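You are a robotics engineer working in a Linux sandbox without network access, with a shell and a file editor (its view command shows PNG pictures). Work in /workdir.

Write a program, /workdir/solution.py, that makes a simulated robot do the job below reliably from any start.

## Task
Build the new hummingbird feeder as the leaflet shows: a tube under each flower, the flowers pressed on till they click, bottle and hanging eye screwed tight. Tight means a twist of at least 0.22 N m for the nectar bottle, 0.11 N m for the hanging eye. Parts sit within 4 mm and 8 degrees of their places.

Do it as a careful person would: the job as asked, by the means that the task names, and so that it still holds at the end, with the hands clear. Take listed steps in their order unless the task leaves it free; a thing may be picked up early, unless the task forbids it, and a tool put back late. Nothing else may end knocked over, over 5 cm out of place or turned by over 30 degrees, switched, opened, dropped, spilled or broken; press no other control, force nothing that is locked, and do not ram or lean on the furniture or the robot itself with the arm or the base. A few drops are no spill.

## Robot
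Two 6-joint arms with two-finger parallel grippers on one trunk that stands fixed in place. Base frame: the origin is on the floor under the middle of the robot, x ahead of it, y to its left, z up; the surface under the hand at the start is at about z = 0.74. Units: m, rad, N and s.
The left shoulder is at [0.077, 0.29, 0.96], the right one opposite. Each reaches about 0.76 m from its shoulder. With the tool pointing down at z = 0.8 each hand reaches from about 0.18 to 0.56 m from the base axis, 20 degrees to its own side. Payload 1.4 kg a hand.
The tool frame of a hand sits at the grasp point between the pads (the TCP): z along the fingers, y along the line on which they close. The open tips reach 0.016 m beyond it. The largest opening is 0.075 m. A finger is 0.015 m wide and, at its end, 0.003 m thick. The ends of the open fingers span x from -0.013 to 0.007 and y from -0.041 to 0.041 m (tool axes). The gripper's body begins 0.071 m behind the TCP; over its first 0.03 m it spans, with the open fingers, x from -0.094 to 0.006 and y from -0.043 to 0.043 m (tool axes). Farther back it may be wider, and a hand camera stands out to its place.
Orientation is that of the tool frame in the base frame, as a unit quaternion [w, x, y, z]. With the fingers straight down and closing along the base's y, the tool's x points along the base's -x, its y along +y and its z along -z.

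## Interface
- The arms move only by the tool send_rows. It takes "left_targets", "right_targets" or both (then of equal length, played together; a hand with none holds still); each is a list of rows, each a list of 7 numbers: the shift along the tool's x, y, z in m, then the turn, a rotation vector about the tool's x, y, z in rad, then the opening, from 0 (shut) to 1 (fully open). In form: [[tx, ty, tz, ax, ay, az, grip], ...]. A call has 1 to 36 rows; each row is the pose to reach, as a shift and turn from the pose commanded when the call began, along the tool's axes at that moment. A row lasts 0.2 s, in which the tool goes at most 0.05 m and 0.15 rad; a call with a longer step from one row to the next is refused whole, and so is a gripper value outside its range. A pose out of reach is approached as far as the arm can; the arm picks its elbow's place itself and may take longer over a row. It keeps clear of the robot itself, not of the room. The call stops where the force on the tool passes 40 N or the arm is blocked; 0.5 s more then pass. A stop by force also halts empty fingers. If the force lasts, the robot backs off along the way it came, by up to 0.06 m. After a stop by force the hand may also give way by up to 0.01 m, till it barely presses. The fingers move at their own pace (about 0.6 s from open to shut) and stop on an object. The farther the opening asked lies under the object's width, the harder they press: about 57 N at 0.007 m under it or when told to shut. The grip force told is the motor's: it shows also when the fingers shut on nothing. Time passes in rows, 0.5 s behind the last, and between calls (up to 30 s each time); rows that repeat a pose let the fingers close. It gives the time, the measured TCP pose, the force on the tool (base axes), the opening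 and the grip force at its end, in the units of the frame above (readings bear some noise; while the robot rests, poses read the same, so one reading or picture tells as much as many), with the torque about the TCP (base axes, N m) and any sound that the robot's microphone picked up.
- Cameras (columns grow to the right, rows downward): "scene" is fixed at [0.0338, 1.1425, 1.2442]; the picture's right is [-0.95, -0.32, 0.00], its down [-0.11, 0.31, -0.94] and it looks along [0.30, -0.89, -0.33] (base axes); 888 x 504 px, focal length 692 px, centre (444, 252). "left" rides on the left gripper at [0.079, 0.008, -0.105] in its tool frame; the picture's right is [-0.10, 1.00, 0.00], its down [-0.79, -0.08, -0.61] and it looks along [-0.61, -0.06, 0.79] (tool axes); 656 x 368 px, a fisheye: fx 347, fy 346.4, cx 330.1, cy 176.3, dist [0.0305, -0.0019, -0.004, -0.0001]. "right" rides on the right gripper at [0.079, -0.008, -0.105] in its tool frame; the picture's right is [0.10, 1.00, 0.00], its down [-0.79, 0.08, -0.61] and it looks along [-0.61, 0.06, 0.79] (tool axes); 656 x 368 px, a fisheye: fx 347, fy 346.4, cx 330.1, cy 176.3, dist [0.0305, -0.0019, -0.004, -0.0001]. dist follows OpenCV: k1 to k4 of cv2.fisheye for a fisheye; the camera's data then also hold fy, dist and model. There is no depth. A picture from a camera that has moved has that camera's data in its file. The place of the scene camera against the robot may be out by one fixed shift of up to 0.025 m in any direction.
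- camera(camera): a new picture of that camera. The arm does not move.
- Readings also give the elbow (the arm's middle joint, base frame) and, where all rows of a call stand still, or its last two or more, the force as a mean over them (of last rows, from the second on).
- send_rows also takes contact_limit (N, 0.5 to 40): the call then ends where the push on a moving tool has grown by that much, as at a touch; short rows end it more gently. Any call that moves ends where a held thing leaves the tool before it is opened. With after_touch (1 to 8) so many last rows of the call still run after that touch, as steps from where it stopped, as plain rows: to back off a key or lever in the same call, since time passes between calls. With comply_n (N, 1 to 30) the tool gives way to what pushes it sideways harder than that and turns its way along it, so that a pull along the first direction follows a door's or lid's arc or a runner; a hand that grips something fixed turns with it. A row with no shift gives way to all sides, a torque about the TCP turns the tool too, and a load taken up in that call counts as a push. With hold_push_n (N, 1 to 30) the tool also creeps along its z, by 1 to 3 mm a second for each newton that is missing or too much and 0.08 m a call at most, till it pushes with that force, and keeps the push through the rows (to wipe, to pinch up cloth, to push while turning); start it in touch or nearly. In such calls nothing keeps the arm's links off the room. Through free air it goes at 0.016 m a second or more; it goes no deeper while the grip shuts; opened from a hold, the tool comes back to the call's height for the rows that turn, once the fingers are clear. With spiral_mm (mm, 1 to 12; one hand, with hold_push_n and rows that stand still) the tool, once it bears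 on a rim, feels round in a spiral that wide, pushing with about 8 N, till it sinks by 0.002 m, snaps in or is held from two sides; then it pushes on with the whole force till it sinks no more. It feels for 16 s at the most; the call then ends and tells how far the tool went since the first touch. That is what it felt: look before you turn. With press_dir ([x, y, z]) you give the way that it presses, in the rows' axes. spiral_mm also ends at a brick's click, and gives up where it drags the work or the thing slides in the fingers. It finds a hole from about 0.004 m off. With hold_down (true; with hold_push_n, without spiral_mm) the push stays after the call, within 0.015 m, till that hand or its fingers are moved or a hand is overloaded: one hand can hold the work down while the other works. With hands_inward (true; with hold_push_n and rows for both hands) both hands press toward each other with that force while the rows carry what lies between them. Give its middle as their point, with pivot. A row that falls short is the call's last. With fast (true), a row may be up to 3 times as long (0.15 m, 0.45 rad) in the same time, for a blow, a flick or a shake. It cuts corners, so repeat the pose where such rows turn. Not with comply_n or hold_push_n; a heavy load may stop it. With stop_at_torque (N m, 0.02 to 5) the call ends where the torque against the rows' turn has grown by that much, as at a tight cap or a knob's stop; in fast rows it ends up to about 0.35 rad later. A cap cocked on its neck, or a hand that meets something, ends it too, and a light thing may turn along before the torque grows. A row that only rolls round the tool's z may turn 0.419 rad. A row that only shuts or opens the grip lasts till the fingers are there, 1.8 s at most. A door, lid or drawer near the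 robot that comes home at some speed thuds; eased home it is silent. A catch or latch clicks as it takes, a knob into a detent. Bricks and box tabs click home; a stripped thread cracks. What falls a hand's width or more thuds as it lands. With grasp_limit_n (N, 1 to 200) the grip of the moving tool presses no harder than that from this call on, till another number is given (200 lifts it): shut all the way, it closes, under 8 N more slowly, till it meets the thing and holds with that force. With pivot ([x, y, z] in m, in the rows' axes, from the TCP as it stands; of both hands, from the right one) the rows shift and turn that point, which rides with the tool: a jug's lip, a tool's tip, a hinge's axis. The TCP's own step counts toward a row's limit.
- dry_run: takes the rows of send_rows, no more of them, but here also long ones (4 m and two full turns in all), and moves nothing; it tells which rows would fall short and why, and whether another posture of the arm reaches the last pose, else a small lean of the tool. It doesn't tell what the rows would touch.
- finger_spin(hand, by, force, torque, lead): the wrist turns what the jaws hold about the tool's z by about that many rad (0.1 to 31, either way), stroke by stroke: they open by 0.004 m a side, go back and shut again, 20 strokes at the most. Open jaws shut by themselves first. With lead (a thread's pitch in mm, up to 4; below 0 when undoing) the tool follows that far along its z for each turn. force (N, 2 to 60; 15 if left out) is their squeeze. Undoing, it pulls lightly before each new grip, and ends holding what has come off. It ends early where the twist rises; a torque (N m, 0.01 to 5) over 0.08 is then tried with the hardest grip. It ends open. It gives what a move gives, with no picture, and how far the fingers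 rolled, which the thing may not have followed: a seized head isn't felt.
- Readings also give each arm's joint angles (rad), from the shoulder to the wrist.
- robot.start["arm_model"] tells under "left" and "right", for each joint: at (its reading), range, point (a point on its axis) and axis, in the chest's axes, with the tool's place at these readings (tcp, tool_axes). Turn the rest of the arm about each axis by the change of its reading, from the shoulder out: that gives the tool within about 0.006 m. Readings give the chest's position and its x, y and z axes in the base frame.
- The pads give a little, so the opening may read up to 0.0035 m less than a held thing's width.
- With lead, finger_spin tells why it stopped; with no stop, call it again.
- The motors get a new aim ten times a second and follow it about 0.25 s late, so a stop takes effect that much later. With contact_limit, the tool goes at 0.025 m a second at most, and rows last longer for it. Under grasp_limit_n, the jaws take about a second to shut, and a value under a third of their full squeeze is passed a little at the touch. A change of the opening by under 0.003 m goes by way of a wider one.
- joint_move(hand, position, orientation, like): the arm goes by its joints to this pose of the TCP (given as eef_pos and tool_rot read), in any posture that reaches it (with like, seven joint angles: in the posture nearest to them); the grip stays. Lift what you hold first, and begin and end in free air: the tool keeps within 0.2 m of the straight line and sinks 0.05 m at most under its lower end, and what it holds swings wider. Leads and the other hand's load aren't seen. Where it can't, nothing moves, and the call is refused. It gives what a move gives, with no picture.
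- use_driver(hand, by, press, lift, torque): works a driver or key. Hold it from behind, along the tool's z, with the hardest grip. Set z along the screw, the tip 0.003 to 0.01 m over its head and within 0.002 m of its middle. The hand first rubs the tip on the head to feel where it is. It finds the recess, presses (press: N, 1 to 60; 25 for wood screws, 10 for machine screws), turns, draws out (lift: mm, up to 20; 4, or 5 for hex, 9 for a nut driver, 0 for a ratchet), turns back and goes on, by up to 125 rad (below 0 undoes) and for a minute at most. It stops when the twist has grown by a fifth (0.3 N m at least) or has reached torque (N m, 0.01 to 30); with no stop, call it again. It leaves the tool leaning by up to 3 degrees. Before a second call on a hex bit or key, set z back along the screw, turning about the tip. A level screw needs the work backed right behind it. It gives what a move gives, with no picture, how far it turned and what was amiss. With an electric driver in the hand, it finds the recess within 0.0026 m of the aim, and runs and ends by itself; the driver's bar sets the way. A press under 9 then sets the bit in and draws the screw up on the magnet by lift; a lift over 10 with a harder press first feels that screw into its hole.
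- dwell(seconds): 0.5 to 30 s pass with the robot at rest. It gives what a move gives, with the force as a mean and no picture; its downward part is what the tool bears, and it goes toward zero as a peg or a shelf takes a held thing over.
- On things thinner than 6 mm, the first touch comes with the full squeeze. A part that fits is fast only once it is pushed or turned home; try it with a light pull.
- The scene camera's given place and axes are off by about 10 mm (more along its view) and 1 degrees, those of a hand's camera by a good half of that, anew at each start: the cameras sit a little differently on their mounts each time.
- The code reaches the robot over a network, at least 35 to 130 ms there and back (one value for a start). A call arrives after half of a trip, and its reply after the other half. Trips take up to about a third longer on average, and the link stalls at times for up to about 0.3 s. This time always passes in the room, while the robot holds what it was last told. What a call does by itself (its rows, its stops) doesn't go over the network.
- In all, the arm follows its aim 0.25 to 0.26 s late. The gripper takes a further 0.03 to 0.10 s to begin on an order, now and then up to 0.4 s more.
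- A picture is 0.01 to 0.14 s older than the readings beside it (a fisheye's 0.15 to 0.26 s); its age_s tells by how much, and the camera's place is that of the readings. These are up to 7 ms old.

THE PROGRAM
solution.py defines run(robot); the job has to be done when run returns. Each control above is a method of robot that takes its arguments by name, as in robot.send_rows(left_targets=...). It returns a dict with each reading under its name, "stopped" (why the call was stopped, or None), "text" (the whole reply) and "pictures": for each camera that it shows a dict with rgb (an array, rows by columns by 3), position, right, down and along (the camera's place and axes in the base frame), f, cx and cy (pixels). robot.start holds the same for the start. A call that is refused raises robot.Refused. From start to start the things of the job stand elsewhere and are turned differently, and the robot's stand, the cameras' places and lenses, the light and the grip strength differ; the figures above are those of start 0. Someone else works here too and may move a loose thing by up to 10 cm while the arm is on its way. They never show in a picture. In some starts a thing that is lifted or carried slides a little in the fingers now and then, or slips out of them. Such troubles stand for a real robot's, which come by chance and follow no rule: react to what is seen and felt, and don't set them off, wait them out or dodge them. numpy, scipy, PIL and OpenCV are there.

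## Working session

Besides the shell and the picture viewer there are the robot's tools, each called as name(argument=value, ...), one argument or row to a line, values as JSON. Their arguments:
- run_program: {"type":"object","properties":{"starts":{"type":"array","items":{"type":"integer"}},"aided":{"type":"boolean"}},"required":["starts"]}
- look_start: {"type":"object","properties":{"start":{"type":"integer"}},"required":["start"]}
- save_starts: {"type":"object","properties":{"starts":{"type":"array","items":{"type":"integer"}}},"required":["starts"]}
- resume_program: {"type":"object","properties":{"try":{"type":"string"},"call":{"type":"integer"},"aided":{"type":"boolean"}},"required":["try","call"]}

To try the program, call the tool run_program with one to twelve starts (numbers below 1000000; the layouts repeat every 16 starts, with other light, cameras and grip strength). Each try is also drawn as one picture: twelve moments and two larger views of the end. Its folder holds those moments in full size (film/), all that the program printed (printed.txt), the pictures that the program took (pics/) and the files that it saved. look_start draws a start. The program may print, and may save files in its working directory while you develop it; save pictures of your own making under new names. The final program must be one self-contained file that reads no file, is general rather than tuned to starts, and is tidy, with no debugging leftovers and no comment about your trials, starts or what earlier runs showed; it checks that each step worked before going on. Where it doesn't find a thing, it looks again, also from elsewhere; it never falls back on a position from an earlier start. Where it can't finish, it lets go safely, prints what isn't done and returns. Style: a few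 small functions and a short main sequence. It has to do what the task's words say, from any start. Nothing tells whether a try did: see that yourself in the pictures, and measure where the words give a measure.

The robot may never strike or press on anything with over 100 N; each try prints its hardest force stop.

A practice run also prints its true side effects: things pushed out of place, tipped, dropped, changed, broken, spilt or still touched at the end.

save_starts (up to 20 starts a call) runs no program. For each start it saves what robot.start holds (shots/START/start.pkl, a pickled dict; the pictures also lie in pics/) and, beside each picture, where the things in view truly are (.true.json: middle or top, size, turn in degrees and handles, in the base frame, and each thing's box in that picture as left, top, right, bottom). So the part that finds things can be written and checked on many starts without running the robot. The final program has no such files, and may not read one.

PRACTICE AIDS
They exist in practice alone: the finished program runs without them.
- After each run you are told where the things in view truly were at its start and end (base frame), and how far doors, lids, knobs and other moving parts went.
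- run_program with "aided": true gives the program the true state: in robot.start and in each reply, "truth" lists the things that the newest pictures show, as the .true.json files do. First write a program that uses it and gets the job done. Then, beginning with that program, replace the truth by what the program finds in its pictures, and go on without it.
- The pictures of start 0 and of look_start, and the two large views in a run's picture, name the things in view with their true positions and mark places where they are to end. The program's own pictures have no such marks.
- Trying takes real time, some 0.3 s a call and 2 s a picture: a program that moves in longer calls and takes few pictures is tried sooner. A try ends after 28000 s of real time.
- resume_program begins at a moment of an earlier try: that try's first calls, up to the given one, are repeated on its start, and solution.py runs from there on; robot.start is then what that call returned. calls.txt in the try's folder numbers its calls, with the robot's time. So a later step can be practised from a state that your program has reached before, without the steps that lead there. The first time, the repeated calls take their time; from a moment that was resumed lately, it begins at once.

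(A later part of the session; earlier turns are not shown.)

```bash
cd /workdir && cat lib/p7_job.py
```

```text
# ---------------------------------------------------------------- building

# In the leaflet's order: on what each part sits and where, how deep it goes in,
# how far short of that it may stop in the fingers, and the push (N) that sets it home.
Place = namedtuple('Place', 'host seats depth short push')
PLACES = {
    'cover': Place('basin', [at(z=0.028)], 0.037, 0.003, 3),
    'tube': Place('cover', [T @ at(0.05, 0, -0.017) for T in FIVE], 0.02, 0.012, 1.5),
    'flower': Place('tube', [at(z=0.0235)], 0.0085, 0.003, 8),
    'perch': Place('basin', [T @ at(0.1039, 0, 0.006) for T in FIVE], 0.0145, 0.004, 3),
    'ring': Place('basin', [at(z=0.05)], 0.015, 0.008, 1.5),
    'bottle': Place('basin', [at(z=0.0605)], 0.0045, 0.0022, 3),
    'moat': Place('bottle', [at(z=0.1)], 0.0345, 0.012, 1.5),
    'eye': Place('bottle', [at(z=0.131)], 0.0035, 0.0018, 2),
}
# The twist (N m) to be read at the wrist, with a margin for the joints' friction.
TWISTS = {'bottle': 0.5, 'eye': 0.34}
# By how much a held part shows too far along the tool's x.
SIGHT_ERRORS = {'cover': 0.0007, 'flower': 0.001, 'perch': -0.0007}
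# Where a seat is tried, one after the other, about the place where it shows: along the tool's x and y.
TRIES = np.array([(0, 0), (0, 0), (-1.3, 0), (1.3, 0), (-2.6, 0), (2.6, 0), (0, 0.9), (0, -0.9), (-4, 0), (4, 0)]) * MM
Seat = namedtuple('Seat', 'host T')

# Poses of the right hand from which the table is looked over: x, y, z, turn and tilt.
PARK = (0.27, -0.48, 0.97, 0.9, 0)
VIEWS = [(0.30, -0.18, 0.96, 1.4, 0), (0.42, -0.14, 0.97, 0.3, 0.2), (0.36, -0.24, 0.96, -1.2, 0), (0.43, -0.36, 0.97, 0, 0.2)]
NARROW = 0.008
WORKPLACE = np.array([0.35, 0.0])


def view_pose(side, x, y, z, yaw, tilt):
    sign = 1 if side == 'right' else -1
    return at(x, y * sign, z) @ turn(z=yaw * sign) @ turn(y=-tilt) @ DOWN


def seat_pose(seat, height=0.0):
    return upright(seat.host.pose() @ seat.T @ at(z=height))


def seat_goals(kind, seats):
    return Goals(np.array([seat_pose(seat) for seat in seats]), 0, PLACES[kind].depth)


def offset(body, seat):
    return (body.pose() - seat_pose(seat))[:3, 3]


def sits(body, seat, above=0.0035):
    x, y, z = offset(body, seat)
    return np.hypot(x, y) < 0.004 and -0.01 < z < above and lean(body.pose()) < 0.13


def required(plan, kind):
    if not plan:
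        raise Hopeless(f'no hand can get at the {kind}')
    return plan


class Builder:
    def __init__(self, robot):
        self.robot, self.world = robot, World(robot.start)
        self.arms = {side: Arm(robot, self.world, side) for side in SHOULDER}
        self.busy, self.last_place = self.arms['right'], WORKPLACE
        self.plan, self.deliveries, self.earlier_clicks = None, 0, 0

    @property
    def basin(self):
        return self.world.things('basin')[0]

    @property
    def holder(self):
        return next((arm for arm in self.arms.values() if arm.load), None)

    @property
    def clicks(self):
        """How many flowers have been heard to click on and not to pop off again."""
        return sum(arm.clicks for arm in self.arms.values())

    def loose(self, *kinds):
        return [body for body in self.world.things(*kinds) if not body.parent]

    def fitted(self, *kinds):
        return [body for body in self.world.things(*kinds) if isinstance(body.parent, Body)]

    def missing(self, kind):
        return KINDS[kind].count - sum(body.fast for body in self.fitted(kind))

    def open_seats(self, kind, yaws=(0,)):
        """The seats in which no part of the kind is fast yet, each turned by the yaws."""
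        host, done = PLACES[kind].host, [body for body in self.fitted(kind) if body.fast]
        seats = [Seat(body, T @ turn(z=yaw)) for body in ([self.basin] if host == 'basin' else self.fitted(host))
                 for T in PLACES[kind].seats for yaw in yaws]
        return [seat for seat in seats if all(norm(offset(body, seat)[:2]) > 0.02 for body in done)]

    def choices(self, kind):
        """The open seats in every turn that the part may have there."""
        seats = self.open_seats(kind, np.arange(0, 6.28, KINDS[kind].period if kind in ('cover', 'perch') else pi / 12))
        if not seats:
            raise Hopeless(f'there is no seat for a {kind}')
        return seats

    # ------------------------------------------------------------ looking

    def park(self, arm):
        T = view_pose(arm.side, *PARK)
        if norm((arm.hand.T - T)[:3, 3]) > 0.04:
            arm.travel(T)

    def use(self, side):
        """The arm of that side, with the other one out of its way."""
        for arm in self.arms.values():
            if arm.side != side:
                self.park(arm)
        if self.busy.side != side:
            self.busy = self.arms[side]
            self.busy.rest()
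        return self.busy

    def survey(self):
        """Look over the table; the arms' offsets are found from its large things first, then everything is."""
        large = ('basin', 'cover', 'ring')
        shots = [(side, arm.hand.q, arm.hand.width, Picture(self.robot.start['pictures'][side]['rgb']))
                 for side, arm in self.arms.items()]
        for side, _, _, picture in shots * 2:
            self.world.observe(self.world.hands[side], picture, large)
        for side, view in [('right', PARK), *product(['left'], VIEWS + [PARK]), *product(['right'], VIEWS[::-1])]:
            arm = self.arms[side]
            with suppress(Mishap):
                arm.travel(view_pose(side, *view), NARROW)
            shots.append((side, arm.hand.q, arm.hand.width, arm.look(large)))
        self.world.start_over()
        for side, q, width, picture in shots:
            self.world.hands[side].moved(q, width)
            self.world.observe(self.world.hands[side], picture, KINDS)
        self.find('basin')
        self.basin.fast = True

    def views_of(self, xy):
        """Bring the nearer hand, or else the free one, to one view of a place after another."""
        side, other = ('left', 'right') if xy[1] > 0 else ('right', 'left')
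        if self.arms[side].load:
            side, xy = other, np.clip(xy, [0, -0.18], [1, 0.18])
        arm, bearing = self.use(side), np.arctan2(*(xy - SHOULDER[side][:2])[::-1])
        for yaw in (0, 1.1, -1.1):
            q = raised(arm.hand, at(*xy, 0.85) @ turn(z=bearing + yaw) @ at(x=-0.07) @ DOWN, 0.94)
            if slack(q) > 0.03 and clearance(arm.hand, arm.hand.true_pose(q), NARROW, obstacles(self.world)) > 0.012:
                with suppress(Mishap):
                    arm.travel(arm.hand.true_pose(q), NARROW)
                yield arm

    def find(self, kind):
        """Make sure that a loose thing of the kind is known: look near the last place of work, then all over."""
        places = np.array([self.last_place, *product((0.27, 0.45, 0.62), (-0.48, -0.16, 0.16, 0.48))])
        views = (arm for xy in sorted(places, key=lambda xy: norm(xy - self.last_place)) for arm in self.views_of(xy))
        while not self.loose(kind):
            arm = next(views, None)
            if not arm:
                raise Hopeless(f'no {kind} is to be seen')
            arm.look(KINDS)

    def inspect(self, kind):
        """Look where something went wrong, until the basin and all parts of the kind have shown again."""
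        for arm in self.views_of(self.last_place if self.basin.credit else self.basin.T[:2, 3]):
            picture = arm.look()
            if self.basin_missed() or any(body.missed and body.fast for body in self.fitted(kind)):
                self.world.relocate(picture, arm.hand, self.basin)
            for seat in self.open_seats(kind):
                self.world.probe(picture, arm.hand, kind, self.basin, seat_pose(seat))
            self.world.observe(arm.hand, picture, KINDS)
            if not self.in_doubt(kind):
                return
        for body in self.fitted(kind):
            if self.basin.credit and not body.credit and not (body.fast and kind == 'flower'):
                self.world.forget(body)

    def in_doubt(self, kind):
        return self.world.lacks(kind) or not all(body.credit for body in [self.basin, *self.fitted(kind)])

    def basin_missed(self):
        bodies = [self.basin, *self.fitted('cover', 'bottle')]
        return any(body.missed for body in bodies) and not any(body.seen for body in bodies)

    def confirm(self, arm, body):
        """Look, and insist that the picture does not tell against the thing being where it is thought to be."""
        picture = arm.look()
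        if arm.load and arm.load.missed:
            self.world.refit(picture, arm.hand, arm.load)
        self.world.reconsider(picture, arm.hand, body)
        if body is not arm.load and (self.basin_missed() if body.kind == 'basin' else body.missed or not body.credit):
            body.credit = 0
            if not body.parent and not body.fast:
                self.world.forget(body)
                self.world.observe(arm.hand, picture, KINDS)
            raise Mishap(f'the {body.kind} does not show where it was')

    # ------------------------------------------------------------ taking and leaving

    def grasp(self, arm, plan, distances):
        """From nearby, steer the open fingers round the part by sight and shut them on it."""
        body, hold = plan.body, inv(plan.body.pose()) @ plan.grasp.T
        for distance in distances:
            self.confirm(arm, body)
            tolerance = 0.004 if distance else 0.0016
            arm.settle(backed_off(body.pose() @ hold, distance), PADS, tolerance, tolerance)
        if norm(arm.error(body.pose() @ hold, PADS)[0]) > 0.005:
            raise Mishap(f'the fingers did not get round the {body.kind}')
        arm.grip(plan.grasp.width + 0.005)
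        for _ in range(2):
            if arm.opening or arm.hand.width > plan.grasp.width + 0.003:
                arm.grip(0)
        note('  width', arm.hand.width)
        if not -0.0045 < arm.hand.width - plan.grasp.width < 0.003:
            raise Mishap(f'the fingers missed the {body.kind}')
        body.put(arm.hand, inv(arm.hand.T) @ body.pose(), IN_HAND, 0.4, PADS)
        self.plan, self.deliveries, self.earlier_clicks = plan, 0, self.clicks

    def reach(self, plan):
        arm, self.last_place = self.use(plan.side), plan.grasp.T[:2, 3]
        arm.travel(backed_off(plan.grasp.T, 0.045), plan.opening)
        self.grasp(arm, plan, (0.02, 0.001, 0))
        return arm

    def pick(self, plan):
        arm = self.reach(plan)
        arm.rise({'basin': 0.04, 'perch': 0.025}.get(plan.body.kind, 0.02))
        self.confirm(arm, plan.body)

    def release(self, arm, seat=None):
        """Stop pushing, open the fingers and draw them back."""
        body = arm.load
        arm.follow([arm.hand.q], hold=0)
        T = body.pose()
        if seat:
            T = at(*seat_pose(seat, offset(body, seat)[2] * (body.kind in TWISTS))[:3, 3]) @ turn(z=heading(T))
            body.put(self.basin, inv(self.basin.pose()) @ T, SEATED, 0.3)
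        elif lean(T) < 0.3:
            body.put(None, resting(body.kind, turn(z=heading(T)), T[:2, 3]), STANDING)
        else:
            body.put(None, T, FALLEN)
        arm.grip(max(arm.hand.width, 0.028) + 0.019 if body.kind in TWISTS else arm.hand.width + 0.011)
        arm.move(backed_off(arm.hand.T, 0.025), 0.006)

    def set_down(self, arm, T):
        body, self.last_place = arm.load, T[:2, 3]
        arm.travel(at(z=0.04 if body is self.basin else 0.016) @ T @ inv(body.T))
        self.confirm(arm, body)
        arm.settle(at(z=0.004) @ T @ inv(body.T), PADS, 0.004, 0.003)
        arm.move(at(z=(T - body.pose())[2, 3] - 0.001) @ arm.hand.T, 0.002, push=0.7)
        self.release(arm)
        self.confirm(arm, body)

    def put_away(self, arm):
        """Leave the load on the table: where it was meant to go, or else anywhere near."""
        stops = table_stops(self.world, arm.load, (arm.hand.T[:2, 3] + MIDDLE[arm.side][:2]) / 2)
        for goals in [self.plan.goals, stops] if self.plan.goals and not self.plan.goals.depth else [stops]:
            goal = easiest_goal(self.world, arm.hand, arm.load, goals)
            if goal is not None:
                return self.set_down(arm, goals.poses[goal])
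        T = resting(arm.load.kind, pose(R=arm.load.pose()[:3, :3]), stops.poses[0, :2, 3])
        return self.set_down(arm, T)

    def withdraw(self):
        """After a mishap: remember the pose, feel whether the load is still held, and draw the hand back."""
        arm, body = self.busy, self.busy.load
        arm.hand.setbacks.append(arm.hand.T)
        if body:
            arm.grip(0)
            if arm.hand.width < 0.6 * self.plan.grasp.width:
                self.last_place = arm.hand.T[:2, 3]
                self.lose(body)
            elif self.caught(arm):
                body.fast |= self.clicked(arm)
                self.release(arm, Seat(self.basin, inv(self.basin.pose()) @ body.pose()))
        if not arm.load and not arm.opening:
            arm.grip(arm.hand.width + 0.012)
        if arm.hand.T[2, 3] < 0.93 or arm.load:
            arm.rise(0.04)

    def caught(self, arm):
        """Whether lifting the load might lift the feeder with it."""
        body = arm.load
        threaded = body.kind in TWISTS and any(sits(body, seat) for seat in self.open_seats(body.kind))
        return threaded or self.clicked(arm) or (body.fast and body is not self.basin)

    def lose(self, body):
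        if body.kind == 'basin':
            body.put(None, resting('basin', turn(z=heading(body.pose())), body.pose()[:2, 3]), STANDING)
            body.credit = 0
        else:
            self.world.forget(body)

    # ------------------------------------------------------------ fitting

    def peek(self, arm, T):
        """Check on the basin from one side of a pose in which the load will hide it."""
        dots = obstacles(self.world)
        poses = [at(z=height) @ T @ at(y=y) for height, y in product((0.01, 0.04, 0.07), (-0.1, 0.1))]
        costs = [strain(arm.hand, T) + crowding(clearance(arm.hand, T, arm.hand.width, dots, arm.load) - 0.01)
                 + norm((T - arm.hand.T)[:3, 3]) for T in poses]
        if min(costs) < np.inf:
            arm.travel(poses[np.argmin(costs)])
            self.confirm(arm, self.basin)

    def aim(self, arm, seat, height, tolerance):
        """Hold the load's lower end at a height over its seat, going by what the camera shows of both."""
        body = arm.load
        for _ in range(3):
            self.confirm(arm, self.basin)
            target = seat_pose(seat, height) @ inv(body.T)
            shift, spin = arm.error(target, body.T[:3, 3])
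            if norm(shift[:2]) < 1.3 * tolerance and abs(shift[2]) < 0.0015 + tolerance and norm(spin) < 0.05:
                break
            if norm(shift[:2]) > 0.012:
                arm.travel(at(z=0.008) @ target)
            else:
                arm.settle(target, body.T[:3, 3], tolerance, 0.001 + tolerance)

    def lower(self, arm, seat):
        """Lower the load, gently at first, and tell whether it went into the seat."""
        body, place = arm.load, PLACES[arm.load.kind]
        if self.clicked(arm):
            return True
        entry = min(max(place.depth - 0.006, 0), offset(body, seat)[2])
        for height, short, push, step in ((entry, min(place.short, 0.003), 1.5, 0.002), (0, place.short, place.push, 0.004)):
            arm.move(seat_pose(seat, min(height, offset(body, seat)[2] - 0.001)) @ inv(body.T), step, push=push)
            note('  down', height, offset(body, seat))
            if offset(body, seat)[2] > height + short or self.clicked(arm):
                return self.clicked(arm)
        for push in (12, 18, 25) if body.kind == 'flower' else ():
            if not self.clicked(arm):
                arm.move(at(z=-0.002) @ arm.hand.T, push=push)
        return body.kind != 'flower' or self.clicked(arm)

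    def clicked(self, arm):
        self.earlier_clicks = min(self.earlier_clicks, self.clicks)
        return arm.load.kind == 'flower' and self.clicks > self.earlier_clicks

    def insert(self, arm, seat):
        """Set the load into its seat; where it stays on the rim, learn from that, lift it and try a little to one side."""
        body, depth = arm.load, PLACES[arm.load.kind].depth
        if (sits(body, seat, depth) and self.lower(arm, seat)) or body.fast:
            return
        if body.kind == 'cover':
            self.peek(arm, seat_pose(seat, depth + 0.016) @ inv(body.T))
        arm.travel(seat_pose(seat, depth + 0.016) @ inv(body.T))
        self.aim(arm, seat, depth + 0.007, 0.004)
        for shift in TRIES + [SIGHT_ERRORS.get(body.kind, 0), 0]:
            aside = Seat(seat.host, at(*(arm.hand.T[:2, :2] @ shift) @ seat.host.pose()[:2, :2]) @ seat.T)
            self.aim(arm, aside, depth + 0.003, 0.0007)
            note('  aimed', offset(body, aside), wrap(heading(body.pose()) - heading(seat_pose(seat))), lean(body.pose()), 'q%.2f' % body.quality)
            if self.lower(arm, aside):
                return
            self.confirm(arm, self.basin)
            if abs(offset(body, seat)[2] - depth) < 0.004:
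                self.world.touch(body, seat.host, offset(body, seat)[2] - depth)
            note('  touched', offset(body, seat), (offset(body, seat) * [1, 1, 0]) @ arm.hand.T[:3, :2])
            arm.move(at(z=depth + 0.004 - offset(body, seat)[2]) @ arm.hand.T, 0.004)
        self.basin.credit = 0
        raise Mishap(f'the {body.kind} did not go in')

    def fit(self, arm, seat):
        body, self.last_place = arm.load, self.basin.T[:2, 3]
        self.insert(arm, seat)
        body.fast = body.kind not in TWISTS or self.screw(arm)
        self.leave(arm, seat)

    def leave(self, arm, seat):
        """Let go of a part on its seat, and see that it stays there."""
        body = arm.load
        self.release(arm, seat)
        self.confirm(arm, body)
        note('  after', offset(body, seat), lean(body.pose()), 'q%.2f' % body.quality, body.seen)
        body.fast &= sits(body, seat) or body.kind == 'flower'

    def screw(self, arm):
        """Turn the held part by one stroke; once it resists, go on in small steps. Tells whether it is tight."""
        axis, twist, readings = arm.load.pose()[:3, 3], TWISTS[arm.load.kind], [0]
        reply = arm.turn(axis, sweep(arm.hand, axis, arm.hand.T), push=4, stop_at_torque=0.4 * twist)
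        note('  stroke', reply[arm.side + '_ft_torque'][2], arm.load.pose()[:3, 3])
        for _ in range(12 if reply['stopped'] else 0):
            readings.append(arm.turn(axis, 0.02, push=10, twist=twist)[arm.side + '_ft_torque'][2])
            note('  tighten', readings[-1], heading(arm.hand.T @ DOWN), arm.load.pose()[:3, 3])
            if np.mean(readings[-2:]) >= twist:
                return True
        return False

    # ------------------------------------------------------------ choosing the next step

    def plan_basin(self, points, sides, limit):
        """A move of the basin that brings some of its points within easy reach of those arms, if they are not and there is room."""
        def distance(T):
            return min(norm((apply(T @ inv(self.basin.T), points) - SHOULDER[side])[:, :2], axis=1).mean() for side in sides)

        if distance(self.basin.T) < limit:
            return None
        stops = [resting('basin', turn(z=heading(self.basin.T) + yaw), xy)
                 for xy in free_spots(self.world, self.basin, WORKPLACE, 2) for yaw in ALL_ROUND[::2] if abs(xy[1]) < 0.17]
        stops = np.array([T for T in stops if distance(T) < distance(self.basin.T) - 0.05])
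        goals = Goals(stops, np.array([15 * distance(T) for T in stops]), 0)
        return plan_transfer(self.world, self.basin, self.basin.T, goals, obstacles(self.world, self.basin))

    def plan_clearing(self, bodies, kinds, gap):
        """A move that takes a loose part of those kinds, which is nearer than the gap to one of the bodies, well away from it."""
        def distance(other, T):
            return min((load_gap(T, other.mesh, body.dots()) for body in bodies if body is not other), default=1)

        for other in sorted(self.loose(*kinds), key=lambda other: distance(other, other.T)):
            if distance(other, other.T) < gap:
                aside = np.array([0.05, 0.3 * np.sign(other.T[1, 3])]) * (other is not self.basin)
                poses, costs, _ = table_stops(self.world, other, WORKPLACE + aside)
                costs += [3 * (1 - T[2, 2]) if distance(other, T) > gap + 0.01 else np.inf for T in poses]
                plan = plan_transfer(self.world, other, other.T, Goals(poses, costs, 0), obstacles(self.world, other))
                if plan:
                    return plan
        return None

    def plan_fetch(self, bodies, goals):
        """The easiest move that brings one of the loose parts to a seat, or to a stop on its way there."""
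        plan = cheapest(plan_transfer(self.world, body, body.pose(), goals, obstacles(self.world, body)) for body in bodies)
        if not plan or plan.cost > 2.5:
            plan = cheapest([plan, *[plan_relay(self.world, body, goals) for body in ([plan.body] if plan else bodies)]])
        return plan

    def plans(self, kind):
        """Moves that would help, the most urgent first; fallen parts go before the others, while there is a choice of seats."""
        goals, parts = seat_goals(kind, self.choices(kind)), self.loose(kind)
        fallen = [body for body in parts if lean(body.T) > 0.5]
        yield self.plan_clearing(parts, ['bottle'], 0.002)
        if not self.fitted(kind, 'ring'):
            yield self.plan_basin([self.basin.T[:3, 3]], SHOULDER, 0.5 if self.fitted('cover') else 0.45)
        yield self.plan_fetch(fallen, goals)
        yield self.plan_clearing(fallen, PLACES, 0.015)
        plan = self.plan_fetch([body for body in parts if body not in fallen], goals)
        if (not plan or plan.cost > 2.5) and not self.fitted('ring') and any(within_grasp(self.world, body) for body in parts):
            yield self.plan_clearing([self.basin], ['bottle'], 0.02)
            yield self.plan_basin(goals.poses[:, :3, 3], [plan.side] if plan else SHOULDER, 0.55 if plan else 0.4)
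        yield plan
        yield self.plan_clearing(parts, HOLDS, 0.025)

    def fetch(self, kind):
        """Pick up what has to be moved next; if nothing can be, allow the fingers to brush past things."""
        self.find(kind)
        for self.world.leeway in (0, 0.004):
            plan = next(filter(None, self.plans(kind)), None)
            if plan:
                break
        self.pick(required(plan, kind))

    def deliver(self, arm):
        """Take the load to the easiest seat, unless it is bound for the table or has not gone in with this hold."""
        self.deliveries += 1
        if arm.load.kind in PLACES and self.deliveries <= 3 and (not self.plan.goals or self.plan.goals.depth):
            seats = self.choices(arm.load.kind)
            goal = easiest_goal(self.world, arm.hand, arm.load, seat_goals(arm.load.kind, seats))
            if goal is not None:
                return self.fit(arm, seats[goal])
        return self.put_away(arm)

    def go_on(self, body):
        """Take hold of a part that is on its seat but not yet home, and screw or press it on."""
        seat = min(self.choices(body.kind), key=lambda seat: norm((seat_pose(seat) - body.pose()) * [1, 1, 1, 100]))
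        return self.screw_on(body, seat) if body.kind in TWISTS else self.press_on(body, seat)

    def press_on(self, body, seat):
        plan = plan_transfer(self.world, body, body.pose(), seat_goals(body.kind, [seat]), obstacles(self.world, body) - [0, 0, 0.004])
        self.fit(self.reach(required(plan, body.kind)), seat)

    def screw_on(self, body, seat):
        plan = required(plan_stroke(self.world, body), body.kind)
        arm, start = self.use(plan.side), backed_off(plan.grasp.T, 0.02)
        if norm((arm.hand.T - start)[:3, 3]) < 0.025 and arm.opening > plan.opening - 0.004:
            arm.swing(start)
        else:
            arm.travel(backed_off(start, 0.025), plan.opening)
        self.grasp(arm, plan, (0.001, 0))
        body.fast = self.screw(arm)
        self.leave(arm, seat)

    def advance(self, kind):
        begun = [body for body in self.fitted(kind) if not body.fast]
        if self.holder:
            self.deliver(self.use(self.holder.side))
        elif begun:
            self.go_on(begun[0])
        else:
            self.fetch(kind)

    def complete(self, kind):
        """Fit all parts of one kind, recovering from mishaps."""
        troubled = False
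        for _ in range(2 * KINDS[kind].count + 24 + 16 * (kind in TWISTS)):
            try:
                if troubled:
                    self.withdraw()
                    if self.in_doubt(kind):
                        self.inspect(kind)
                    troubled = False
                if not self.missing(kind):
                    return
                checkpoint(self, kind)
                self.advance(kind)
            except (Mishap, self.robot.Refused) as mishap:
                note('MISHAP', mishap)
                troubled = True
        raise Hopeless(f'the {kind} failed too often')

    def secure_flowers(self):
        """If a flower has popped off its catch, press on one after the other until it clicks again."""
        flowers = sorted(self.fitted('flower'), key=lambda body: -body.T[2, 3])
        for body in flowers * 2:
            try:
                if self.clicks < len(flowers):
                    self.press_on(body, Seat(self.basin, body.T))
            except (Mishap, Hopeless, self.robot.Refused):
                with suppress(Mishap, self.robot.Refused):
                    self.withdraw()

    def stand_clear(self):
        """Put down what is still held, and take both hands away."""
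        for arm in [self.busy, *self.arms.values()] * 2:
            with suppress(Mishap, Hopeless, self.robot.Refused):
                if arm.load:
                    self.put_away(arm)
                self.park(arm)


def run(robot):
    builder = Builder(robot)
    try:
        builder.survey()
        checkpoint(builder, 'survey')
        for kind in PLACES:
            builder.complete(kind)
            builder.secure_flowers()
    except (Hopeless, Mishap, robot.Refused) as reason:
        print(f'Cannot go on: {reason}.')
    finally:
        builder.stand_clear()
    left = [f'{builder.missing(kind)} x {kind}' for kind in PLACES if builder.missing(kind)]
    left += ['a flower has not clicked'] * (builder.clicks < len(builder.fitted('flower')))
    print(f'Not done: {", ".join(left)}.' if left else 'The feeder is built.')
```

```bash
cd /workdir && cat lib/p6_arm.py lib/dbg.py
```

```text
# ---------------------------------------------------------------- moving an arm

STIFFNESS = np.array([80, 80, 80, 40, 10, 10])
SAG = np.array([0, -5, -3.3, -1, 0, 0]) * MM
# Dying swings of the wrist, in units of its joints' friction.
SHAKE = np.linspace([0, 0, 0, 2.3, 2.8, 2.8], [0, 0, 0, 0.9, 0.9, 0.9], 9) * (-1) ** np.arange(9)[:, None]


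def friction(q):
    """How far each joint trails its command."""
    return np.array([8, 16 + 17 * abs(np.sin(q[1])), 15.4, 16, 14.3, 14.7]) * MM


class Arm:
    """Moves one hand to true poses, leading each joint by as much as its friction holds it back."""

    def __init__(self, robot, world, side):
        self.robot, self.world, self.side = robot, world, side
        self.command, self.opening = self.hand.q, FULL_OPENING
        self.sag, self.clicks = SAG.copy(), 0

    @property
    def hand(self):
        return self.world.hands[self.side]

    @property
    def load(self):
        return next(iter(self.world.riders(self.hand)), None)

    def rows_to(self, commands):
        """Take up to a call's worth of joint commands off the list; steps that are too long for a row are split."""
        path = [self.command]
        while commands and len(path) <= 36 and abs(path[-1] - path[0])[[0, 4, 5]].sum() < 2.7:
            step, change = inv(forward(self.side, path[-1])) @ forward(self.side, commands[0]), commands[0] - path[-1]
            rows = int(max(norm(step[:3, 3]) / 0.045, norm(rotvec(step)) / 0.14, abs(change).max() / 0.2)) + 1
            path.append(commands.pop(0) if rows == 1 else path[-1] + change / rows)
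        return path[1:]

    def send(self, commands, opening=None, **options):
        """Play joint commands as rows; a new opening applies from half way on."""
        commands = list(np.clip(commands, Q_LOW + [0, 0, 0.3, 0.01, 0.01, 0.01], Q_HIGH - 0.01))
        openings = [self.opening] * (len(commands) // 2)
        self.opening = self.opening if opening is None else min(opening, FULL_OPENING)
        while commands:
            path = self.rows_to(commands)
            steps = [inv(forward(self.side, self.command)) @ forward(self.side, q) for q in path]
            rows = [np.r_[T[:3, 3], rotvec(T), (openings.pop() if openings else self.opening) / FULL_OPENING].tolist() for T in steps]
            reply = self.robot.send_rows(**{self.side + '_targets': rows}, **options)
            self.hand.read(reply)
            self.command = self.hand.q if reply['stopped'] else path[-1]
            heard = str(reply.get('heard'))
            self.clicks += heard.count('snap') - heard.count('pop')
            if reply['stopped'] or 'out of reach' in reply['text']:
                self.rest()
            if reply['stopped'] and 'torque' not in reply['stopped']:
                raise Mishap(reply['stopped'])
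            if reply['stopped']:
                break
        return reply

    def rest(self):
        """Command outright the pose that the hand is in; rows count from the command, so errors in it would add up."""
        q = np.clip(self.hand.q + self.sag, Q_LOW + 0.01, Q_HIGH - 0.01)
        T = forward(self.side, q)
        orientation = np.roll(Rotation.from_matrix(T[:3, :3]).as_quat(), 1)
        with suppress(self.robot.Refused):
            self.hand.read(self.robot.joint_move(hand=self.side, position=T[:3, 3].tolist(), orientation=orientation.tolist()))
            self.command = q

    def follow(self, path, hold=2, relax=True, push=0.0, twist=0.0, **options):
        """Go along joint angles, while the load bears down with a push (N) and clockwise with a twist (N m)."""
        if path is None or np.isnan(path).any():
            raise Mishap('there is no way to that pose')
        path = np.vstack([self.hand.q, path])
        lead, commands = np.zeros(6), []
        for before, q in zip(path, path[1:]):
            lead = np.clip(lead + (q - before) / 0.0015, -1, 1)
            commands.append(q + self.sag + lead * friction(q) + self.effort(q, push, twist) * (not relax))
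        end = path[-1] + self.sag + self.effort(path[-1], push, twist)
        return self.send(commands + [end + lead * friction(end)] * hold + [end] * relax, **options)

    def effort(self, q, push, twist):
        """How far the command must lie beyond the joints for such a push and twist."""
        q = q + self.hand.error[:6]
        foot = forward(self.side, q) @ (self.load.T if self.load else at(z=0.016))
        return -np.array([0, 0, push, 0, 0, twist]) @ jacobian(self.side, q, foot[:3, 3]) / STIFFNESS

    def move(self, T, step=0.01, **options):
        return self.follow(straight(self.hand, self.hand.T, T, step), **options)

    def rise(self, height):
        self.move(self.hand.true_pose(raised(self.hand, self.hand.T, self.hand.T[2, 3] + height)), 0.005)

    def travel(self, T, opening=None):
        route = plan_route(self.world, self.hand, T, max(opening or 0, self.hand.width), self.load)
        self.follow(route, opening=opening)
        self.rest()

    def turn(self, axis, angle, **options):
        angles = np.linspace(0, angle, int(angle / 0.1) + 2)[1:]
        return self.follow(self.hand.joints_for(turned_about(axis, self.hand.T, angles)), relax=False, **options)

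    def swing(self, T):
        """Turn the wrist to a pose nearby, while the fingertips keep to the straight way."""
        ends = self.hand.q, self.hand.joints_for(T)
        steps = int(abs(ends[1] - ends[0]).max() / 0.12) + 2
        poses = np.array([self.hand.true_pose(q) for q in np.linspace(*ends, steps)])
        poses[:, :3, 3] = np.linspace(self.hand.T[:3, 3], T[:3, 3], steps)
        self.follow([stretched(self.hand, T) for T in poses[1:]])

    def error(self, T, point):
        """The shift of a point of the tool, and the turn, that would bring the hand to T."""
        return (apply(T, [point]) - apply(self.hand.T, [point]))[0], rotvec(T @ inv(self.hand.T))

    def settle(self, T, point, across, height):
        """Bring a point of the tool to where it is at T: by the whole arm, then by the wrist alone."""
        for attempt in range(4):
            shift, spin = self.error(T, point)
            if abs(shift[2]) < height * (1 + attempt / 4) and norm(shift[:2]) < 0.004 and norm(spin[:2]) < 0.035:
                break
            self.move(T)
            self.sag += 0.25 * np.clip(self.command - self.sag - self.hand.q, -0.01, 0.01) * [0, 1, 1, 1, 0, 0]
        for attempt in range(2):
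            shift, spin = self.error(T, point)
            if norm(shift[:2]) > across * (1 + attempt / 2) or abs(spin[2]) > 0.015 + 10 * across:
                self.shake(T, point, 0.6 * across / height)

    def shake(self, T, point, level=0.0):
        """Shake the wrist free of its friction, so that a point of the tool comes to rest over where it is at T, or level with it too."""
        q, (shift, spin) = self.hand.q, self.error(T, point)
        J = jacobian(self.side, q + self.hand.error[:6], apply(self.hand.T, [point])[0] - self.hand.shift)
        weights = np.array([1, 1, level, 0, 0, 0.1])
        change = np.clip(np.linalg.pinv(J[:, 3:] * weights[:, None]) @ (np.r_[shift, spin] * weights), -0.05, 0.05)
        middle = np.r_[self.command[:3], (q + self.sag)[3:] + change - 0.002]
        self.send([*(middle + SHAKE * friction(q)), middle])

    def grip(self, opening):
        self.opening = min(opening, FULL_OPENING)
        self.send([self.command] * 2)

    def look(self, search=()):
        """Take a picture and learn from it; a stretched arm needs a moment to come to rest."""
        if self.hand.q[2] < 0.72:
            self.hand.read(self.robot.dwell(seconds=1))
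        picture = Picture(self.robot.camera(camera=self.side)['pictures'][self.side]['rgb'])
        self.world.observe(self.hand, picture, search)
        return picture
def overlay(world,hand,rgb,sc=1.5):
    im=cv2.resize(np.asarray(rgb,np.uint8)[:,:,::-1],None,fx=sc,fy=sc,interpolation=cv2.INTER_CUBIC)
    B=world.in_view(hand);S=world.scene(hand,B)
    for b,(m,T),c in zip(B,S,contours(S)):
        uv=project(apply(T,c.points))
        for u in uv: cv2.circle(im,tuple((((u+.5)*sc-.5)*4).round().astype(int)),3,(0,255,0) if b.seen else (255,0,255),-1,cv2.LINE_AA,2)
        if len(uv) and b.kind in KINDS: cv2.putText(im,b.kind[:2]+'%d'%(getattr(b,'q',0)*100),tuple((uv.max(0)*sc).astype(int)),0,0.4,(0,0,0),1,cv2.LINE_AA)
    return im
_follow=World.follow
def follow(self,picture,hand,body,contour):
    m=_follow(self,picture,hand,body,contour);body.q=m.quality;return m
World.follow=follow
def describe(b):
    T=b.pose();return '%s(%.0f %.0f %.0f l%.0f h%.0f c%d)'%(b.kind,*b.middle()*1000,np.degrees(lean(T)),np.degrees(heading(T)),b.credit)
class G: cap=2000;t=0;calls=0;log=None;n=0;rec=None;world=None;last=None
def fmt(a):
    if isinstance(a,(float,np.floating)): return '%.1f'%(a*1000)
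    if isinstance(a,np.ndarray): return '['+' '.join('%.1f'%(x*1000) for x in a.ravel())+']'
    return str(a)
def note(*a):
    if G.log is None: G.log=open('log.txt','w')
    print('%d t%.0f'%(G.calls,G.t),*map(fmt,a),file=G.log,flush=True)
class Spy:
    def __init__(s,robot): s.r=robot;s.start=robot.start;s.Refused=robot.Refused;s.known=set(robot.start)|{'stopped','text','pictures','truth'}
    def __getattr__(s,name):
        def call(**k):
            if G.calls>G.cap: raise RuntimeError('call cap')
            G.calls+=1;o=getattr(s.r,name)(**k);G.t=o.get('t',G.t)
            if 't' in o: G.last=o
            if 'truth' in o: G.truth=o['truth']
            x={a:b for a,b in o.items() if a not in s.known and 'mean' not in a and 'allow' not in a and a not in ('taken','stops so far') and 'stopped' not in a}
            if x or o.get('stopped'): note('  reply',name,(o.get('stopped') or '')[:90],str(x)[:200])
            return o
        return call
if 'Builder' in globals():
    _look=Arm.look
    def look(self,*a,**k):
        rgb=_look(self,*a,**k);h=self.hand
        if G.rec is None: G.rec=open('rec.pkl','wb')
        pickle.dump(dict(call=G.calls,side=self.side,q=h.q,err=h.error.copy(),hand=h.T,w=h.width,cam=h.camera.pose(),truth=getattr(G,'truth',None),B=[(b.kind,b.pose(),b.seen,id(b)) for b in self.world.in_view(h)],Q=[getattr(b,'q',0) for b in self.world.in_view(h)]),G.rec);G.rec.flush()
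        return rgb
    Arm.look=look
    _send=Arm.send
    def send(self,*a,**k):
        o=_send(self,*a,**k);s=self.side
        with open('moves.pkl','ab') as f: pickle.dump((G.calls,s,self.command,self.hand.q,np.r_[o[s+'_wrist_force'],o[s+'_ft_torque']],self.sag.copy(),sys._getframe(1).f_code.co_name,np.array(a[0])),f)
        return o
    Arm.send=send
    _pick=Builder.pick
    def pick(self,plan):
        body=plan.body;note('PICK',describe(body),plan.side,'tilt %.0f w%.0f o%.0f cost %.1f'%(np.degrees(plan.grasp.tilt),plan.grasp.width*1000,plan.opening*1000,plan.cost),'' if plan.goals.depth else 'TO TABLE')
        _pick(self,plan);arm=self.busy
        note('  held w',arm.hand.width,body.T[:3,3],'q%.2f'%body.quality)
    Builder.pick=pick
    def posture(h,T):
        q=h.joints_for(T);return '%s tilt %.0f r%.0f q3 %.2f q5 %.1f q6 %.1f'%(h.side,np.degrees(np.arctan2(-T[2,0],-T[2,2])),1000*norm((T[:3,3]-SHOULDER[h.side])[:2]),q[2],q[4],q[5])
    _fit=Builder.fit
    def fit(self,arm,seat): note('FIT',seat_pose(seat)[:2,3],posture(arm.hand,seat_pose(seat)@inv(arm.load.T)));_fit(self,arm,seat)
    Builder.fit=fit
    _sd=Builder.set_down
    def set_down(self,arm,T): b=arm.load;note('SET',T[:2,3],'lean %.0f'%np.degrees(lean(T)),posture(arm.hand,T@inv(b.T)));_sd(self,arm,T);note('  lies',describe(b))
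    Builder.set_down=set_down
def checkpoint(b,kind):
    if kind=='survey': note('SURVEY',{k:len(b.world.things(k)) for k in KINDS if b.world.lacks(k)},*[describe(x) for x in b.world.things() if x.credit<2 or lean(x.pose())>.2 or x.kind=='basin'])
    save(b,kind)
def build(b,kinds):
    b.basin.fast=True
    for kind in kinds:
        try: b.complete(kind);b.secure_flowers()
        except Hopeless as e:
            note('HOPELESS',kind,e);b.stand_clear()
    b.stand_clear();note('END missing',{k:int(b.missing(k)) for k in PLACES if b.missing(k)})
def guarded(f):
    def run(robot):
        try: f(Spy(robot))
        except Exception:
            import traceback;note('CRASH',traceback.format_exc())
        note('cpu %.0f'%time.process_time())
    return run
def save(b,name):
    r=b.robot
    for o in (b,*b.arms.values()): o.robot=None
    import types;m=sys.modules.setdefault('dev',types.ModuleType('dev'))
    for c in (Builder,Arm,World,Hand,Body,Mesh,Plan,Grasp,Goals): c.__module__='dev';setattr(m,c.__name__,c)
    M={x:x.mesh for x in b.world.members if isinstance(x,Body)}
    for x in M: x.mesh=None
    pickle.dump(b,open(f'state_{G.calls:04d}_{name}.pkl','wb'))
    for x in M: x.mesh=M[x]
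    for o in (b,*b.arms.values()): o.robot=r
def restore(f,robot=None):
    import types;m=sys.modules.setdefault('dev',types.ModuleType('dev'))
    for c in (Builder,Arm,World,Hand,Body,Mesh,Plan,Grasp,Goals): setattr(m,c.__name__,c)
    f=sorted(glob.glob('/workdir/runs/'+f))[-1];b=pickle.load(open(f,'rb'));G.calls=int(os.path.basename(f)[6:10])
    for x in b.world.members:
        if isinstance(x,Body): x.mesh=MESH.get(x.kind);x.missed=False
        else: x.setbacks=getattr(x,'setbacks',[])
    if not hasattr(b,'busy'):
        b.busy,b.plan,b.deliveries=b.arms['right'],None,0
        for a in b.arms.values(): a.sag=SAG.copy()
    for o in (b,*b.arms.values()): o.robot=robot;o.last_place=getattr(o,'last_place',WORKPLACE)
    if 'earlier_clicks' not in vars(b):
        b.earlier_clicks=b.arms['left'].clicks=0;b.arms['right'].clicks=len(b.fitted('flower'))
    return b
```

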